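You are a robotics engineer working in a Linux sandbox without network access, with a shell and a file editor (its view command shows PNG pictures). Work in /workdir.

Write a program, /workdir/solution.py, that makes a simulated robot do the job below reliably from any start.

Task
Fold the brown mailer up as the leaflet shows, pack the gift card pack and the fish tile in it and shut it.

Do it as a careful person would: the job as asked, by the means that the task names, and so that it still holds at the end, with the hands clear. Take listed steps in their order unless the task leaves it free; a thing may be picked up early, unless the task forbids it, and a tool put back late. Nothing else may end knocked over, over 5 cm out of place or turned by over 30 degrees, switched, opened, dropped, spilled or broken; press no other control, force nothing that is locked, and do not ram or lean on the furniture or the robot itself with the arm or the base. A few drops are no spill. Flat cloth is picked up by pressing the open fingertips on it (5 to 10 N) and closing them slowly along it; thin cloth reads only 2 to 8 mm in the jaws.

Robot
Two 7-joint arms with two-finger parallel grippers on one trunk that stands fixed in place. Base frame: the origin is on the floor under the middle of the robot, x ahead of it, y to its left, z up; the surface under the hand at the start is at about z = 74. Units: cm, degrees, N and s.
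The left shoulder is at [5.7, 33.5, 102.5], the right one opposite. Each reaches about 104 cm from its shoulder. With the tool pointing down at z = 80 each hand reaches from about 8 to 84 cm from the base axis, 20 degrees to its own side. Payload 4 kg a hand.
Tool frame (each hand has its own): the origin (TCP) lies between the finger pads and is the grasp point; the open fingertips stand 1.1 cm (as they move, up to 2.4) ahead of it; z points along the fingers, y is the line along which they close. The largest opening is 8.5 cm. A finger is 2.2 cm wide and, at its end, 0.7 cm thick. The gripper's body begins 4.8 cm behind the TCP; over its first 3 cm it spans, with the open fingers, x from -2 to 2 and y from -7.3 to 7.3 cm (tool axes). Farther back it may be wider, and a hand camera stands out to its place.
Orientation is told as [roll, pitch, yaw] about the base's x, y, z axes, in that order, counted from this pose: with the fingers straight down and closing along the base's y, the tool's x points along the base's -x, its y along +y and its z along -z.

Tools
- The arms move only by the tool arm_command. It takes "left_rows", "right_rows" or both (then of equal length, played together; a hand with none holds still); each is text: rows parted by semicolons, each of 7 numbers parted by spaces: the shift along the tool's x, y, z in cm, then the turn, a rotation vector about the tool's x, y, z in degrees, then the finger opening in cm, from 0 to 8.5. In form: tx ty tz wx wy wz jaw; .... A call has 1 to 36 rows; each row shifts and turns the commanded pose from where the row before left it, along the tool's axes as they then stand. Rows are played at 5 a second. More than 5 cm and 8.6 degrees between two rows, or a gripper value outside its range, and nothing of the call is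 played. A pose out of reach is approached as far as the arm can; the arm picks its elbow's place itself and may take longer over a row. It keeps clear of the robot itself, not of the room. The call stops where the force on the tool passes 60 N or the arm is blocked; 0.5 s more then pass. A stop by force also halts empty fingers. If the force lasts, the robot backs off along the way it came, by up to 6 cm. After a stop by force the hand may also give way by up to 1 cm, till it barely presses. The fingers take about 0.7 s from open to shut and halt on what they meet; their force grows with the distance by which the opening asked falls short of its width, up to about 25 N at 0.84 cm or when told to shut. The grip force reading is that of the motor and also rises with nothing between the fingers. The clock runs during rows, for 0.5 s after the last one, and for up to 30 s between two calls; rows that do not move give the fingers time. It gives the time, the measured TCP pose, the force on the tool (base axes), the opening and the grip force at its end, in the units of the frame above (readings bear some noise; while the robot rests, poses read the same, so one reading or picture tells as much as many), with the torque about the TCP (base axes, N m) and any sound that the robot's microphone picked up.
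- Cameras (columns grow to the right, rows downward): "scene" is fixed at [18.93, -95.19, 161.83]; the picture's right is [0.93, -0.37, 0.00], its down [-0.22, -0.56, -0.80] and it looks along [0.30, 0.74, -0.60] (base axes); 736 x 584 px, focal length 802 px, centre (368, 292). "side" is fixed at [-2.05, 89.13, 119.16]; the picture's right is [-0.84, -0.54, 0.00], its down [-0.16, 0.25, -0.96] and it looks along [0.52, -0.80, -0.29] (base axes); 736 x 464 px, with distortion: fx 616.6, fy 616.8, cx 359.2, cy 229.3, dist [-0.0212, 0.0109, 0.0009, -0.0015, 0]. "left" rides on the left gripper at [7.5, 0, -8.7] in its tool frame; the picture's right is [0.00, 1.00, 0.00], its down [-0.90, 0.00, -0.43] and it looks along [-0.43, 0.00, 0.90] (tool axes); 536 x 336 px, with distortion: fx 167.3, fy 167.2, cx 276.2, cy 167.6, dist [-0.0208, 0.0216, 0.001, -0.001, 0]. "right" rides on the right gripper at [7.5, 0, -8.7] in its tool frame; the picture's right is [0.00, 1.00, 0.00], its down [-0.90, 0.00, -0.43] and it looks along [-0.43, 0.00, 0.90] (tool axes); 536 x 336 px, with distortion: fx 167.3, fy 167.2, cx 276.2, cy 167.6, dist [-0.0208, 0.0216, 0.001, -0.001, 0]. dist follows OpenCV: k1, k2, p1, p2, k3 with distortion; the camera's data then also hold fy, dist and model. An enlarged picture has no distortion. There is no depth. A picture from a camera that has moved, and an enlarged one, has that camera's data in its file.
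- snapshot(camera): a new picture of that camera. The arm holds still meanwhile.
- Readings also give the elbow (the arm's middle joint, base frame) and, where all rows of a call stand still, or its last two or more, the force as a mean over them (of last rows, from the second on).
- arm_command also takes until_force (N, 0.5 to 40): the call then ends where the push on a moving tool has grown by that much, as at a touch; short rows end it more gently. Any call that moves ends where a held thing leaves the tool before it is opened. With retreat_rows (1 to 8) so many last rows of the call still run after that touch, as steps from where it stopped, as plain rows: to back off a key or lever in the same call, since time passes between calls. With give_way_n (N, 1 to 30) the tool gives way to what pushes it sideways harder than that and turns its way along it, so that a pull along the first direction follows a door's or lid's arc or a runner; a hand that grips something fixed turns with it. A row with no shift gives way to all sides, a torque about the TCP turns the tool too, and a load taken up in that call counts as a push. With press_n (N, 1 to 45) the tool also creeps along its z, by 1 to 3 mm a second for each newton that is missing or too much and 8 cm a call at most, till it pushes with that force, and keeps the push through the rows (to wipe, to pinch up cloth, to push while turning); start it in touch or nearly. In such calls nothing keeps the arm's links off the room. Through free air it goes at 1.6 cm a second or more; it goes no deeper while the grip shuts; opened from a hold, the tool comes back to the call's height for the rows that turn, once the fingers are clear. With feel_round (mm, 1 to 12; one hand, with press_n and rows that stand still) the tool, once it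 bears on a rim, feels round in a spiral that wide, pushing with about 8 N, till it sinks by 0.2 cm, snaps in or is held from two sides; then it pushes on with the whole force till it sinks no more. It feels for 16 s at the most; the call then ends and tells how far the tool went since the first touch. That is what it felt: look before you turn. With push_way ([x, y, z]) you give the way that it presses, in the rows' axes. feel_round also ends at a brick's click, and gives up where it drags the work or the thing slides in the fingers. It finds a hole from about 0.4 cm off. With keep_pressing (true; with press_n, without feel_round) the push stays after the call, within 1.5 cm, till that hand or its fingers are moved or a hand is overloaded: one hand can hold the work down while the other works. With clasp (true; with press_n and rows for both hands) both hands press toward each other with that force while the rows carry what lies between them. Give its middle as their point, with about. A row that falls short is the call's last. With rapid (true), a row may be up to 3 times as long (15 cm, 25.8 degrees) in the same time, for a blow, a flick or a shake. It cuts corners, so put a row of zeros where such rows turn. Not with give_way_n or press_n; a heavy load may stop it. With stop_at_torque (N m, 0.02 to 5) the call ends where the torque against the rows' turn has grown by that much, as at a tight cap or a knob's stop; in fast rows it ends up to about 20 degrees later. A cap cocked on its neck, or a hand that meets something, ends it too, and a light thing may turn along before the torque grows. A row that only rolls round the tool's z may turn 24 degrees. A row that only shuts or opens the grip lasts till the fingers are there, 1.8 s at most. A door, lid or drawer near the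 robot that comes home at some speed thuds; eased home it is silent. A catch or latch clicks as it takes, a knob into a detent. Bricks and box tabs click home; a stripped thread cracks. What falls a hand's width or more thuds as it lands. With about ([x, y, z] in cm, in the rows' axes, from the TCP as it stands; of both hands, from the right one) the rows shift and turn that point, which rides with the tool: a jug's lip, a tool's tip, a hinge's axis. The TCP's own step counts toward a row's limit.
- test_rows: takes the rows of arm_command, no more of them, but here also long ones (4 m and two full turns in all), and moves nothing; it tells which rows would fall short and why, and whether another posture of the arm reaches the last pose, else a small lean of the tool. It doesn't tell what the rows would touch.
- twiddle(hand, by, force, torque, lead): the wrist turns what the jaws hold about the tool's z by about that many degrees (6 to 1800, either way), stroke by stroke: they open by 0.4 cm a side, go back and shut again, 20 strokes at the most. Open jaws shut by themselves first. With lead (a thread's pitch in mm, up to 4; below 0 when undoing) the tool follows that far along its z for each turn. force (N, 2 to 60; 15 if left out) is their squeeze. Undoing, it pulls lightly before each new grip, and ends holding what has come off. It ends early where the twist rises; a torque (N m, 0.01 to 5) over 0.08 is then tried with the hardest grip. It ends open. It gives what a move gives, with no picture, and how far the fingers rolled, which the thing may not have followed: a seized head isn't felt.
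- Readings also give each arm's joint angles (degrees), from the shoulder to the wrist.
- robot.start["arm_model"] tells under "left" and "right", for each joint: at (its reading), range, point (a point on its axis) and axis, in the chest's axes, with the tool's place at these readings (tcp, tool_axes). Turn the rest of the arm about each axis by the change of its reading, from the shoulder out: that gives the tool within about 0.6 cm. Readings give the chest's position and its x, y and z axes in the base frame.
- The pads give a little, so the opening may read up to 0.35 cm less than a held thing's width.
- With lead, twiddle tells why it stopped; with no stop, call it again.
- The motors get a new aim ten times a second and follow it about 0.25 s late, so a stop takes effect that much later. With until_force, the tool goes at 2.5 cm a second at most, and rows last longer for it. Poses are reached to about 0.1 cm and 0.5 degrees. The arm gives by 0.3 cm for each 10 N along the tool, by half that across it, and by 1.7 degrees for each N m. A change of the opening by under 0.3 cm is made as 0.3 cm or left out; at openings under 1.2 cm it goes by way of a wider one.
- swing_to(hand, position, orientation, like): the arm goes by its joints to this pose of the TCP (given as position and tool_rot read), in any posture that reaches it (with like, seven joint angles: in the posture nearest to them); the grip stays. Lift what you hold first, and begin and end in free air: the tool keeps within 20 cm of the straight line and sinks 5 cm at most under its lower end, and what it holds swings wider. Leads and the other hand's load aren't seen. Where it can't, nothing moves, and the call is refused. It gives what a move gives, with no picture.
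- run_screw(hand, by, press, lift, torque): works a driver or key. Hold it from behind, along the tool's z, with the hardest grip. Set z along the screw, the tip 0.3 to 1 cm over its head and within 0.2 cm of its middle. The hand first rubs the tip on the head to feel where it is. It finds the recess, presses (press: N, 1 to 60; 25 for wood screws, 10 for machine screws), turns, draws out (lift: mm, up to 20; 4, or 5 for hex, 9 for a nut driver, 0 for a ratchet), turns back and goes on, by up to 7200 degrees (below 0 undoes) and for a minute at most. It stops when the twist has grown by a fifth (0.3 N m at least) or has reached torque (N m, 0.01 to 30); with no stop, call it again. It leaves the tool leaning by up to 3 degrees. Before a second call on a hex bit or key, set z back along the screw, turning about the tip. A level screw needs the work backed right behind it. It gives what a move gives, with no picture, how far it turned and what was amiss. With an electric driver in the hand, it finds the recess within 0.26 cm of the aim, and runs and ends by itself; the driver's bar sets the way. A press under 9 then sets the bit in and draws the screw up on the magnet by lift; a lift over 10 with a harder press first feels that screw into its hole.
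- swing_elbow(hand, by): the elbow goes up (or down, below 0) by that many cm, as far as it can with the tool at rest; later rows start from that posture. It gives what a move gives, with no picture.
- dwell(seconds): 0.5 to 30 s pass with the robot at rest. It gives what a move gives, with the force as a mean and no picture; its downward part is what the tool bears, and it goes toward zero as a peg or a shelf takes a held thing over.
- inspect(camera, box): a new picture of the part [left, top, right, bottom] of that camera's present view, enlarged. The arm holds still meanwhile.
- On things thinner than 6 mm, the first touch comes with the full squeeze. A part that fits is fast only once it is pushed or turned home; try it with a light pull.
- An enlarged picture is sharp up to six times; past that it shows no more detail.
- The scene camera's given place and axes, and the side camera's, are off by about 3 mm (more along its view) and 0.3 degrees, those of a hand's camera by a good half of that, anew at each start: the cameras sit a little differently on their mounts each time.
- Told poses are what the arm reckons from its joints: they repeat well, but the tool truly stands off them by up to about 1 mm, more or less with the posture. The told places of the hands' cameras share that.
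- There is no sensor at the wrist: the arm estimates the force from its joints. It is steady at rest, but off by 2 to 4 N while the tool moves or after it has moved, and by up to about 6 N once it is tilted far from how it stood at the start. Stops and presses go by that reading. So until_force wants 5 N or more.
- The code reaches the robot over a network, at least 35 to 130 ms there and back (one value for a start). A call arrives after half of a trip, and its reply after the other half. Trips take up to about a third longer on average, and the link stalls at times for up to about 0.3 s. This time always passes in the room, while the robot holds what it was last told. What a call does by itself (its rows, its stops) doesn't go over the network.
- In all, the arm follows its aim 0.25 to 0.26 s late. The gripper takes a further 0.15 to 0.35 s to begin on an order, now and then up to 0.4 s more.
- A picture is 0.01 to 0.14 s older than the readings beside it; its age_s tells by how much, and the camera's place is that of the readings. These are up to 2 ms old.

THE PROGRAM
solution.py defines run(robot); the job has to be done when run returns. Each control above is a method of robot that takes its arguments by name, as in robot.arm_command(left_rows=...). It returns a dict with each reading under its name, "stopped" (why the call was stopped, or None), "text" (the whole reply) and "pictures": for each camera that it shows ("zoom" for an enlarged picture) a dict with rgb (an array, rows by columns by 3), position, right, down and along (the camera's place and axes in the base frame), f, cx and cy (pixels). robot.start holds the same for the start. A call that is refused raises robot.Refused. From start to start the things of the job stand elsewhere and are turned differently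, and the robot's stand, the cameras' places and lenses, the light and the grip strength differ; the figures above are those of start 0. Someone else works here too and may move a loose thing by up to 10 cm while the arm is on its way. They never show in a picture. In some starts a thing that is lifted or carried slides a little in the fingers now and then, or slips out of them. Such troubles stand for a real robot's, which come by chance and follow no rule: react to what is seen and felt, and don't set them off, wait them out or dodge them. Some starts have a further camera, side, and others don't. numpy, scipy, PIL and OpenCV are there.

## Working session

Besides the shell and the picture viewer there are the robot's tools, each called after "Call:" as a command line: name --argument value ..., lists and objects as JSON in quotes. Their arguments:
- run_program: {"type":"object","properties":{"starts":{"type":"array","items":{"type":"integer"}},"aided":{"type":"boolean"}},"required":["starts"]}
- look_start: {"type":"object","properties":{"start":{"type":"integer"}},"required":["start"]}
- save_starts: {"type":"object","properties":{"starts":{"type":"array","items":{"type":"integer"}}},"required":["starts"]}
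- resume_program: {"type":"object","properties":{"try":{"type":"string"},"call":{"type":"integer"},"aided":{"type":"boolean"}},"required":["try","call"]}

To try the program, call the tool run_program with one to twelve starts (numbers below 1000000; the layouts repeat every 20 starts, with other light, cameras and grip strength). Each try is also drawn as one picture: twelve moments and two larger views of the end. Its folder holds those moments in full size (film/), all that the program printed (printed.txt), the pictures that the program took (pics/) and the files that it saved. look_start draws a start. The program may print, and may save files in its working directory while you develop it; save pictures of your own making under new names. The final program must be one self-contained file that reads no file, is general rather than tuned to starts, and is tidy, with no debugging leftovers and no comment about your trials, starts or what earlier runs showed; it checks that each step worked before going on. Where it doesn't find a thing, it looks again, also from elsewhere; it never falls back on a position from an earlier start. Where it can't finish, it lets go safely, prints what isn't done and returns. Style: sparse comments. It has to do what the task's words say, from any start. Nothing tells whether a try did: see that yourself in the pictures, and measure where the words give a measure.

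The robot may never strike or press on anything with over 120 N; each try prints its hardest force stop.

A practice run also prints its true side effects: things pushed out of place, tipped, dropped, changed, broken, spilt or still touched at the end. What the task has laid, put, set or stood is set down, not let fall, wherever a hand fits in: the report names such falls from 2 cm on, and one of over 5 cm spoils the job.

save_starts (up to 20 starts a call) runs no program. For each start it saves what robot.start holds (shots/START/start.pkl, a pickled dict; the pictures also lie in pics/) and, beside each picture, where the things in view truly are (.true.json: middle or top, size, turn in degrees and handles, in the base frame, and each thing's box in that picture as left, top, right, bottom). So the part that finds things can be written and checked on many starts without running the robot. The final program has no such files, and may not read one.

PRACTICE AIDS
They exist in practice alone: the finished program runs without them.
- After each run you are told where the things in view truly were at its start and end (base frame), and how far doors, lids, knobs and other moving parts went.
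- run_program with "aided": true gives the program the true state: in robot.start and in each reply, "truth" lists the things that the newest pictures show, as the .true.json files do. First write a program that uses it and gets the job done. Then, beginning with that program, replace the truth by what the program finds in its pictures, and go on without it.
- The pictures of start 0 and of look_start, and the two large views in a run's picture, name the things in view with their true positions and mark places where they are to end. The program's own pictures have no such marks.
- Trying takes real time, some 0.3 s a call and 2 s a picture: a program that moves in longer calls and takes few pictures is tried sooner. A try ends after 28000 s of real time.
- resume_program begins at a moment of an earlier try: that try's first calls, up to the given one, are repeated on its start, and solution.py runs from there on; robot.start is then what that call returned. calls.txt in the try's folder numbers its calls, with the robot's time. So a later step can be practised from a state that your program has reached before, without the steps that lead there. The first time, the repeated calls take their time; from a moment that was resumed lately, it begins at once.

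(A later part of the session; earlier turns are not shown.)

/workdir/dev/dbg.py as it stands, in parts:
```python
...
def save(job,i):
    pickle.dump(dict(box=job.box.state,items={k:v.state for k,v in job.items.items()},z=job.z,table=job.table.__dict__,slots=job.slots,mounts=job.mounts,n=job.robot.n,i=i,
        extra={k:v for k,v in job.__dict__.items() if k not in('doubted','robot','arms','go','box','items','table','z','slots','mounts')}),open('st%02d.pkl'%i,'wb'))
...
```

Call:
run_program --starts '[200,201,202,203,204]'

```text
start 200: the program ran to its end; ended at 784 s after 385 calls; force stops 0; side effects: none; picture: runs/082_start200/film.png
truly, at the start (base frame, cm): brown mailer middle [49.1, -5.5, 74.1], turned -32.0 degrees; gift card pack middle [70.9, -26.1, 74.8], turned 165.0 degrees; brown mailer inside top [49.4, -5.2, 74.3], turned -32.0 degrees; fish tile middle [73.5, 25.4, 74.8], turned 180.0 degrees; brown mailer right front ear middle [54.7, -19.7, 74.1], turned to -0.0 degrees (shut 90.0, open 0.0); brown mailer front wall middle [44.3, -13.3, 74.1], turned to 0.0 degrees (shut 90.0, open 0.0); brown mailer right outer wall middle [60.1, -12.3, 74.1], turned to 0.0 degrees (shut 90.0, open 0.0); brown mailer right wall top middle [63.0, -14.1, 74.1], turned to 0.0 degrees (shut 90.0, open 0.0); brown mailer right inner wall middle [65.8, -15.9, 74.1], turned to 0.0 degrees (shut 90.0, open 0.0); brown mailer left front ear middle [34.0, -6.7, 74.1], turned to -0.0 degrees (shut 90.0, open 0.0); brown mailer right back ear middle [64.3, -4.3, 74.1], turned to 0.0 degrees (shut 90.0, open 0.0)
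truly, at the end (base frame, cm): brown mailer middle [40.0, -0.6, 74.1], turned -90.0 degrees; gift card pack middle [40.1, -4.1, 75.1], turned -89.0 degrees; brown mailer inside top [40.4, -0.6, 74.3], turned -90.0 degrees; fish tile middle [40.0, 3.4, 75.1], turned 89.0 degrees; brown mailer right wall top middle [40.1, -10.1, 80.3], turned to 90.1 degrees (shut 90.0, open 0.0); brown mailer left wall top middle [39.9, 9.0, 80.3], turned to 88.8 degrees (shut 90.0, open 0.0); brown mailer right lid wing middle [40.1, -9.1, 77.8], turned to 93.8 degrees (shut 90.0, open 0.0); brown mailer right outer wall middle [40.1, -10.4, 77.2], turned to 89.5 degrees (shut 90.0, open 0.0); brown mailer right back ear middle [43.4, -10.0, 77.0], turned to 89.6 degrees (shut 90.0, open 0.0); brown mailer left lid wing middle [39.9, 8.0, 77.8], turned to 93.5 degrees (shut 90.0, open 0.0); brown mailer right inner wall middle [40.1, -9.7, 77.2], turned to 89.3 degrees (shut 90.0, open 0.0); brown mailer left outer wall middle [39.9, 9.3, 77.2], turned to 89.5 degrees (shut 90.0, open 0.0); brown mailer left back ear middle [43.3, 9.0, 77.0], turned to 89.6 degrees (shut 90.0, open 0.0); brown mailer left inner wall middle [39.9, 8.6, 77.3], turned to 90.5 degrees (shut 90.0, open 0.0); brown mailer right front ear middle [36.6, -10.1, 77.1], turned to 89.5 degrees (shut 90.0, open 0.0); brown mailer left front ear middle [36.5, 8.9, 77.1], turned to 89.5 degrees (shut 90.0, open 0.0)
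truly, parts that move: brown mailer right front ear turns from 90 (shut) to 0 (open) degrees: -0 at the start, -15.9 to 149.7 on the way, 89.5 at the end; brown mailer front wall turns from 90 (shut) to 0 (open) degrees: 0 at the start, 0 to 143.6 on the way, 89.1 at the end; brown mailer right outer wall turns from 90 (shut) to 0 (open) degrees: 0 at the start, -0.1 to 90.5 on the way, 89.5 at the end; brown mailer right wall top turns from 90 (shut) to 0 (open) degrees: 0 at the start, -3.2 to 91.9 on the way, 90.1 at the end; brown mailer right inner wall turns from 90 (shut) to 0 (open) degrees: 0 at the start, 0 to 129.4 on the way, 89.3 at the end; brown mailer left front ear turns from 90 (shut) to 0 (open) degrees: -0 at the start, -15.9 to 146.5 on the way, 89.5 at the end; brown mailer right back ear turns from 90 (shut) to 0 (open) degrees: 0 at the start, -27.9 to 144.8 on the way, 89.6 at the end; brown mailer left lid wing turns from 90 (shut) to 0 (open) degrees: 0 at the start, 0 to 160.3 on the way, 93.5 at the end
packing the fish tile: the fish tile is not in the fingers
The mailer is folded, packed and shut.

start 201: the program ran to its end; ended at 775 s after 376 calls; force stops 0; side effects: none; picture: runs/082_start201/film.png
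truly, at the start (base frame, cm): brown mailer middle [53.7, 7.3, 74.1], turned 152.0 degrees; gift card pack middle [38.4, -29.2, 74.8], turned 17.0 degrees; brown mailer inside top [53.5, 7.0, 74.3], turned 152.0 degrees; fish tile middle [49.3, 32.7, 74.8], turned -170.0 degrees; brown mailer right front ear middle [47.1, 21.0, 74.1], turned to -0.0 degrees (shut 90.0, open 0.0); brown mailer left lid wing middle [55.0, -14.0, 74.1], turned to 0.0 degrees (shut 90.0, open 0.0); brown mailer tuck flap middle [41.3, -16.6, 74.1], turned to -0.0 degrees (shut 90.0, open 0.0); brown mailer right outer wall middle [42.3, 13.3, 74.1], turned to 0.0 degrees (shut 90.0, open 0.0); brown mailer front wall middle [58.0, 15.4, 74.1], turned to 0.0 degrees (shut 90.0, open 0.0); brown mailer right wall top middle [39.3, 14.8, 74.1], turned to 0.0 degrees (shut 90.0, open 0.0); brown mailer lid middle [45.3, -8.9, 74.1], turned to -0.0 degrees (shut 90.0, open 0.0); brown mailer right inner wall middle [36.3, 16.4, 74.1], turned to 0.0 degrees (shut 90.0, open 0.0); brown mailer left back ear middle [60.4, -6.4, 74.1], turned to 0.0 degrees (shut 90.0, open 0.0); brown mailer back wall middle [49.5, -0.9, 74.1], turned to -0.0 degrees (shut 90.0, open 0.0); brown mailer right back ear middle [38.7, 4.9, 74.1], turned to 0.0 degrees (shut 90.0, open 0.0); brown mailer right lid wing middle [35.5, -3.9, 74.1], turned to 0.0 degrees (shut 90.0, open 0.0)
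truly, at the end (base frame, cm): brown mailer middle [39.3, -0.1, 74.1], turned -93.0 degrees; gift card pack middle [38.8, -3.8, 75.1], turned 87.0 degrees; brown mailer inside top [39.7, -0.1, 74.3], turned -93.0 degrees; fish tile middle [39.6, 3.7, 75.1], turned 86.0 degrees; brown mailer left wall top middle [39.8, 9.4, 80.2], turned to 91.8 degrees (shut 90.0, open 0.0); brown mailer right wall top middle [38.8, -9.6, 80.2], turned to 93.3 degrees (shut 90.0, open 0.0); brown mailer right back ear middle [42.1, -9.8, 77.0], turned to 89.6 degrees (shut 90.0, open 0.0); brown mailer left outer wall middle [39.8, 9.7, 77.2], turned to 89.6 degrees (shut 90.0, open 0.0); brown mailer left lid wing middle [39.7, 8.4, 77.8], turned to 94.6 degrees (shut 90.0, open 0.0); brown mailer right outer wall middle [38.8, -9.9, 77.2], turned to 89.6 degrees (shut 90.0, open 0.0); brown mailer right lid wing middle [38.9, -8.5, 77.8], turned to 96.4 degrees (shut 90.0, open 0.0); brown mailer left back ear middle [43.1, 9.2, 77.0], turned to 89.6 degrees (shut 90.0, open 0.0); brown mailer left inner wall middle [39.7, 9.0, 77.2], turned to 87.5 degrees (shut 90.0, open 0.0); brown mailer right inner wall middle [38.8, -9.2, 77.2], turned to 86.0 degrees (shut 90.0, open 0.0); brown mailer left front ear middle [36.3, 9.6, 77.1], turned to 89.5 degrees (shut 90.0, open 0.0); brown mailer right front ear middle [35.4, -9.4, 77.1], turned to 89.5 degrees (shut 90.0, open 0.0)
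truly, parts that move: brown mailer right front ear turns from 90 (shut) to 0 (open) degrees: -0 at the start, -18.3 to 148.6 on the way, 89.5 at the end; brown mailer left lid wing turns from 90 (shut) to 0 (open) degrees: 0 at the start, 0 to 161.4 on the way, 94.6 at the end; brown mailer tuck flap turns from 90 (shut) to 0 (open) degrees: -0 at the start, -0 to 114.3 on the way, 88.6 at the end; brown mailer right outer wall turns from 90 (shut) to 0 (open) degrees: 0 at the start, -0.1 to 90.6 on the way, 89.6 at the end; brown mailer front wall turns from 90 (shut) to 0 (open) degrees: 0 at the start, 0 to 144.5 on the way, 89.2 at the end; brown mailer right wall top turns from 90 (shut) to 0 (open) degrees: 0 at the start, -2.9 to 94.7 on the way, 93.3 at the end; brown mailer lid turns from 90 (shut) to 0 (open) degrees: -0 at the start, -48.4 to 91 on the way, 91 at the end; brown mailer right inner wall turns from 90 (shut) to 0 (open) degrees: 0 at the start, 0 to 130 on the way, 86 at the end
The mailer is folded, packed and shut.

start 202: the program ran to its end; ended at 769 s after 385 calls; force stops 0; side effects: none; picture: runs/082_start202/film.png
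truly, at the start (base frame, cm): brown mailer middle [37.7, 1.1, 74.1], turned -72.0 degrees; gift card pack middle [70.9, -24.0, 74.8], turned 106.0 degrees; brown mailer inside top [38.0, 1.2, 74.3], turned -72.0 degrees; fish tile middle [42.4, 22.7, 74.8], turned -53.0 degrees; brown mailer right inner wall middle [43.7, -17.6, 74.1], turned to 0.0 degrees (shut 90.0, open 0.0); brown mailer right wall top middle [42.7, -14.4, 74.1], turned to 0.0 degrees (shut 90.0, open 0.0); brown mailer right outer wall middle [41.6, -11.2, 74.1], turned to 0.0 degrees (shut 90.0, open 0.0); brown mailer right back ear middle [50.1, -7.7, 74.1], turned to 0.0 degrees (shut 90.0, open 0.0); brown mailer right front ear middle [32.8, -13.3, 74.1], turned to -0.0 degrees (shut 90.0, open 0.0); brown mailer right lid wing middle [58.5, -3.7, 74.1], turned to 0.0 degrees (shut 90.0, open 0.0); brown mailer left back ear middle [42.5, 15.5, 74.1], turned to 0.0 degrees (shut 90.0, open 0.0); brown mailer left wall top middle [32.7, 16.6, 74.1], turned to 0.0 degrees (shut 90.0, open 0.0); brown mailer left inner wall middle [31.6, 19.8, 74.1], turned to 0.0 degrees (shut 90.0, open 0.0); brown mailer left outer wall middle [33.7, 13.4, 74.1], turned to 0.0 degrees (shut 90.0, open 0.0); brown mailer left lid wing middle [51.8, 17.2, 74.1], turned to 0.0 degrees (shut 90.0, open 0.0); brown mailer back wall middle [46.4, 3.9, 74.1], turned to -0.0 degrees (shut 90.0, open 0.0)
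truly, at the end (base frame, cm): brown mailer middle [40.7, -0.3, 74.1], turned -93.0 degrees; gift card pack middle [40.6, -4.0, 75.1], turned 88.0 degrees; brown mailer inside top [41.1, -0.3, 74.3], turned -93.0 degrees; fish tile middle [40.9, 3.7, 75.1], turned -93.0 degrees; brown mailer right wall top middle [40.3, -9.8, 80.2], turned to 91.3 degrees (shut 90.0, open 0.0); brown mailer left wall top middle [41.2, 9.2, 80.3], turned to 89.9 degrees (shut 90.0, open 0.0); brown mailer right back ear middle [43.6, -10.0, 77.0], turned to 89.6 degrees (shut 90.0, open 0.0); brown mailer right outer wall middle [40.3, -10.1, 77.2], turned to 89.6 degrees (shut 90.0, open 0.0); brown mailer right lid wing middle [40.4, -8.8, 77.8], turned to 95.9 degrees (shut 90.0, open 0.0); brown mailer left outer wall middle [41.2, 9.5, 77.2], turned to 89.5 degrees (shut 90.0, open 0.0); brown mailer left lid wing middle [41.1, 8.2, 77.8], turned to 94.4 degrees (shut 90.0, open 0.0); brown mailer right inner wall middle [40.3, -9.4, 77.2], turned to 88.0 degrees (shut 90.0, open 0.0); brown mailer left back ear middle [44.5, 9.0, 77.0], turned to 89.6 degrees (shut 90.0, open 0.0); brown mailer left inner wall middle [41.1, 8.8, 77.3], turned to 89.4 degrees (shut 90.0, open 0.0); brown mailer left front ear middle [37.7, 9.4, 77.1], turned to 89.5 degrees (shut 90.0, open 0.0); brown mailer right front ear middle [36.9, -9.6, 77.1], turned to 89.5 degrees (shut 90.0, open 0.0)
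truly, parts that move: brown mailer right inner wall turns from 90 (shut) to 0 (open) degrees: 0 at the start, 0 to 129.3 on the way, 88 at the end; brown mailer right wall top turns from 90 (shut) to 0 (open) degrees: 0 at the start, -2.8 to 92.6 on the way, 91.3 at the end; brown mailer right outer wall turns from 90 (shut) to 0 (open) degrees: 0 at the start, -0.1 to 90.5 on the way, 89.6 at the end; brown mailer right back ear turns from 90 (shut) to 0 (open) degrees: 0 at the start, -36.8 to 144.7 on the way, 89.6 at the end; brown mailer right front ear turns from 90 (shut) to 0 (open) degrees: -0 at the start, -18.9 to 148 on the way, 89.5 at the end; brown mailer right lid wing turns from 90 (shut) to 0 (open) degrees: 0 at the start, 0 to 163.7 on the way, 95.9 at the end; brown mailer left back ear turns from 90 (shut) to 0 (open) degrees: 0 at the start, -36.8 to 142.7 on the way, 89.6 at the end; brown mailer left wall top turns from 90 (shut) to 0 (open) degrees: 0 at the start, -3.3 to 92.9 on the way, 89.9 at the end
The mailer is folded, packed and shut.

start 203: the program ran to its end; ended at 774 s after 385 calls; force stops 0; side effects: none; picture: runs/082_start203/film.png
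truly, at the start (base frame, cm): brown mailer middle [52.7, 0.1, 74.1], turned 172.0 degrees; gift card pack middle [55.5, -40.8, 74.8], turned 65.0 degrees; brown mailer inside top [52.6, -0.3, 74.3], turned 172.0 degrees; fish tile middle [62.9, 19.8, 74.8], turned 98.0 degrees; brown mailer tuck flap middle [48.9, -26.5, 74.1], turned to -0.0 degrees (shut 90.0, open 0.0); brown mailer lid middle [50.1, -18.0, 74.1], turned to -0.0 degrees (shut 90.0, open 0.0); brown mailer right lid wing middle [39.2, -16.5, 74.1], turned to 0.0 degrees (shut 90.0, open 0.0); brown mailer left lid wing middle [60.9, -19.6, 74.1], turned to 0.0 degrees (shut 90.0, open 0.0); brown mailer back wall middle [51.4, -9.0, 74.1], turned to -0.0 degrees (shut 90.0, open 0.0); brown mailer right back ear middle [39.3, -7.1, 74.1], turned to 0.0 degrees (shut 90.0, open 0.0); brown mailer right front ear middle [41.9, 10.8, 74.1], turned to -0.0 degrees (shut 90.0, open 0.0); brown mailer left back ear middle [63.5, -10.6, 74.1], turned to 0.0 degrees (shut 90.0, open 0.0); brown mailer front wall middle [54.0, 9.2, 74.1], turned to 0.0 degrees (shut 90.0, open 0.0); brown mailer right outer wall middle [39.9, 1.9, 74.1], turned to 0.0 degrees (shut 90.0, open 0.0); brown mailer right wall top middle [36.6, 2.4, 74.1], turned to 0.0 degrees (shut 90.0, open 0.0); brown mailer right inner wall middle [33.3, 2.9, 74.1], turned to 0.0 degrees (shut 90.0, open 0.0)
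truly, at the end (base frame, cm): brown mailer middle [40.3, 0.0, 74.1], turned -91.0 degrees; gift card pack middle [40.0, -3.9, 75.1], turned 90.0 degrees; brown mailer inside top [40.7, 0.0, 74.3], turned -91.0 degrees; fish tile middle [40.8, 3.9, 75.1], turned 89.0 degrees; brown mailer left wall top middle [40.5, 9.6, 80.3], turned to 88.5 degrees (shut 90.0, open 0.0); brown mailer right wall top middle [40.2, -9.5, 80.2], turned to 91.0 degrees (shut 90.0, open 0.0); brown mailer left lid wing middle [40.5, 8.6, 77.8], turned to 94.0 degrees (shut 90.0, open 0.0); brown mailer right lid wing middle [40.2, -8.5, 77.8], turned to 94.9 degrees (shut 90.0, open 0.0); brown mailer left outer wall middle [40.6, 9.9, 77.2], turned to 89.5 degrees (shut 90.0, open 0.0); brown mailer right outer wall middle [40.1, -9.8, 77.2], turned to 89.6 degrees (shut 90.0, open 0.0); brown mailer right back ear middle [43.5, -9.5, 77.0], turned to 89.6 degrees (shut 90.0, open 0.0); brown mailer left back ear middle [43.9, 9.5, 77.0], turned to 89.6 degrees (shut 90.0, open 0.0); brown mailer left inner wall middle [40.5, 9.2, 77.3], turned to 90.8 degrees (shut 90.0, open 0.0); brown mailer right inner wall middle [40.2, -9.1, 77.2], turned to 88.3 degrees (shut 90.0, open 0.0); brown mailer left front ear middle [37.1, 9.6, 77.1], turned to 89.5 degrees (shut 90.0, open 0.0); brown mailer right front ear middle [36.7, -9.4, 77.1], turned to 89.5 degrees (shut 90.0, open 0.0)
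truly, parts that move: brown mailer tuck flap turns from 90 (shut) to 0 (open) degrees: -0 at the start, -0 to 119.7 on the way, 89 at the end; brown mailer lid turns from 90 (shut) to 0 (open) degrees: -0 at the start, -49.2 to 90.6 on the way, 90.6 at the end; brown mailer right lid wing turns from 90 (shut) to 0 (open) degrees: 0 at the start, 0 to 162.2 on the way, 94.9 at the end; brown mailer left lid wing turns from 90 (shut) to 0 (open) degrees: 0 at the start, 0 to 160.8 on the way, 94 at the end; brown mailer back wall turns from 90 (shut) to 0 (open) degrees: -0 at the start, -0.1 to 147.1 on the way, 91.2 at the end; brown mailer right back ear turns from 90 (shut) to 0 (open) degrees: 0 at the start, -28 to 140.6 on the way, 89.6 at the end; brown mailer right front ear turns from 90 (shut) to 0 (open) degrees: -0 at the start, -18.2 to 148.1 on the way, 89.5 at the end; brown mailer left back ear turns from 90 (shut) to 0 (open) degrees: 0 at the start, -28 to 144.4 on the way, 89.6 at the end
The mailer is folded, packed and shut.

start 204: the program ran to its end; ended at 737 s after 361 calls; force stops 0; side effects: none; picture: runs/082_start204/film.png
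truly, at the start (base frame, cm): brown mailer middle [44.4, -2.8, 74.1], turned -97.0 degrees; gift card pack middle [49.1, -37.0, 74.8], turned -31.0 degrees; brown mailer inside top [44.8, -2.9, 74.3], turned -97.0 degrees; fish tile middle [60.7, 35.2, 74.8], turned -131.0 degrees; brown mailer right back ear middle [52.0, -16.0, 74.1], turned to 0.0 degrees (shut 90.0, open 0.0); brown mailer right wall top middle [42.6, -19.0, 74.1], turned to 0.0 degrees (shut 90.0, open 0.0); brown mailer right inner wall middle [42.2, -22.3, 74.1], turned to 0.0 degrees (shut 90.0, open 0.0); brown mailer right outer wall middle [42.9, -15.6, 74.1], turned to 0.0 degrees (shut 90.0, open 0.0); brown mailer left inner wall middle [46.7, 16.7, 74.1], turned to 0.0 degrees (shut 90.0, open 0.0); brown mailer left wall top middle [46.3, 13.4, 74.1], turned to 0.0 degrees (shut 90.0, open 0.0); brown mailer right lid wing middle [61.4, -15.8, 74.1], turned to 0.0 degrees (shut 90.0, open 0.0); brown mailer left outer wall middle [45.9, 10.0, 74.1], turned to 0.0 degrees (shut 90.0, open 0.0); brown mailer left back ear middle [54.9, 8.3, 74.1], turned to 0.0 degrees (shut 90.0, open 0.0); brown mailer back wall middle [53.6, -3.9, 74.1], turned to -0.0 degrees (shut 90.0, open 0.0); brown mailer right front ear middle [34.0, -13.9, 74.1], turned to -0.0 degrees (shut 90.0, open 0.0); brown mailer left front ear middle [36.8, 10.4, 74.1], turned to -0.0 degrees (shut 90.0, open 0.0)
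truly, at the end (base frame, cm): brown mailer middle [41.3, -0.1, 74.1], turned -93.0 degrees; gift card pack middle [41.2, -4.2, 75.1], turned 88.0 degrees; brown mailer inside top [41.7, -0.1, 74.3], turned -93.0 degrees; fish tile middle [41.6, 3.3, 75.1], turned 86.0 degrees; brown mailer left wall top middle [41.8, 9.4, 80.2], turned to 90.7 degrees (shut 90.0, open 0.0); brown mailer right wall top middle [40.8, -9.6, 80.2], turned to 91.3 degrees (shut 90.0, open 0.0); brown mailer left lid wing middle [41.8, 8.4, 77.8], turned to 95.6 degrees (shut 90.0, open 0.0); brown mailer left outer wall middle [41.9, 9.8, 77.2], turned to 89.6 degrees (shut 90.0, open 0.0); brown mailer left back ear middle [45.2, 9.2, 77.0], turned to 89.6 degrees (shut 90.0, open 0.0); brown mailer left inner wall middle [41.8, 9.1, 77.2], turned to 88.6 degrees (shut 90.0, open 0.0); brown mailer right lid wing middle [40.8, -8.6, 77.8], turned to 92.5 degrees (shut 90.0, open 0.0); brown mailer right back ear middle [44.1, -9.8, 77.0], turned to 89.6 degrees (shut 90.0, open 0.0); brown mailer right outer wall middle [40.7, -9.9, 77.2], turned to 89.6 degrees (shut 90.0, open 0.0); brown mailer right inner wall middle [40.8, -9.2, 77.2], turned to 88.0 degrees (shut 90.0, open 0.0); brown mailer left front ear middle [38.4, 9.6, 77.1], turned to 89.5 degrees (shut 90.0, open 0.0); brown mailer right front ear middle [37.3, -9.4, 77.1], turned to 89.5 degrees (shut 90.0, open 0.0)
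truly, parts that move: brown mailer right back ear turns from 90 (shut) to 0 (open) degrees: 0 at the start, -31.5 to 142.6 on the way, 89.6 at the end; brown mailer right wall top turns from 90 (shut) to 0 (open) degrees: 0 at the start, -3.2 to 91.8 on the way, 91.3 at the end; brown mailer right inner wall turns from 90 (shut) to 0 (open) degrees: 0 at the start, 0 to 125.2 on the way, 88 at the end; brown mailer right outer wall turns from 90 (shut) to 0 (open) degrees: 0 at the start, -0.1 to 90.5 on the way, 89.6 at the end; brown mailer left inner wall turns from 90 (shut) to 0 (open) degrees: 0 at the start, 0 to 132.2 on the way, 88.6 at the end; brown mailer left wall top turns from 90 (shut) to 0 (open) degrees: 0 at the start, -1.2 to 92.3 on the way, 90.7 at the end; brown mailer right lid wing turns from 90 (shut) to 0 (open) degrees: 0 at the start, 0 to 158.8 on the way, 92.5 at the end; brown mailer left outer wall turns from 90 (shut) to 0 (open) degrees: 0 at the start, -0.3 to 90.5 on the way, 89.6 at the end
The mailer is folded, packed and shut.
```

```bash
cd /workdir && ls runs/082_start200 runs/082_start200/film; ls runs/082_start200/pics | tail -4; cat runs/082_start200/printed.txt | cut -c1-200 | head; cat > dev/end.py <<'E'
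# end.py RUN : the last two side-on pictures of each start
import sys,glob
from PIL import Image,ImageDraw
ds=sum((sorted(glob.glob('/workdir/runs/%03d_*'%int(a))) for a in sys.argv[1:]),[]); W,H=330,207; cols=2
out=Image.new('RGB',(W*2*cols,H*-(-len(ds)//cols)))
for i,d in enumerate(ds):
    ps=sorted(glob.glob(d+'/pics/*.png'),key=lambda p:int(p.split('/')[-1].split('_')[0]))[-2:]
    for j,p in enumerate(ps):
        im=Image.open(p).convert('RGB').resize((W,H)); ImageDraw.Draw(im).text((3,3),d[-3:],fill='yellow'); out.paste(im,((i%cols*2+j)*W,i//cols*H))
out.save('/tmp/end.png')
E
python3 dev/end.py 82
```

```text
runs/082_start200:
calls.txt
film
film.png
pics
printed.txt
solution.py

runs/082_start200/film:
00_0s.png
01_37s.png
02_76s.png
03_105s.png
04_135s.png
05_193s.png
06_248s.png
07_347s.png
08_429s.png
09_535s.png
10_737s.png
11_784s.png
432_zoom.json
432_zoom.png
433_zoom.json
433_zoom.png
packing the fish tile: the fish tile is not in the fingers
The mailer is folded, packed and shut.
```

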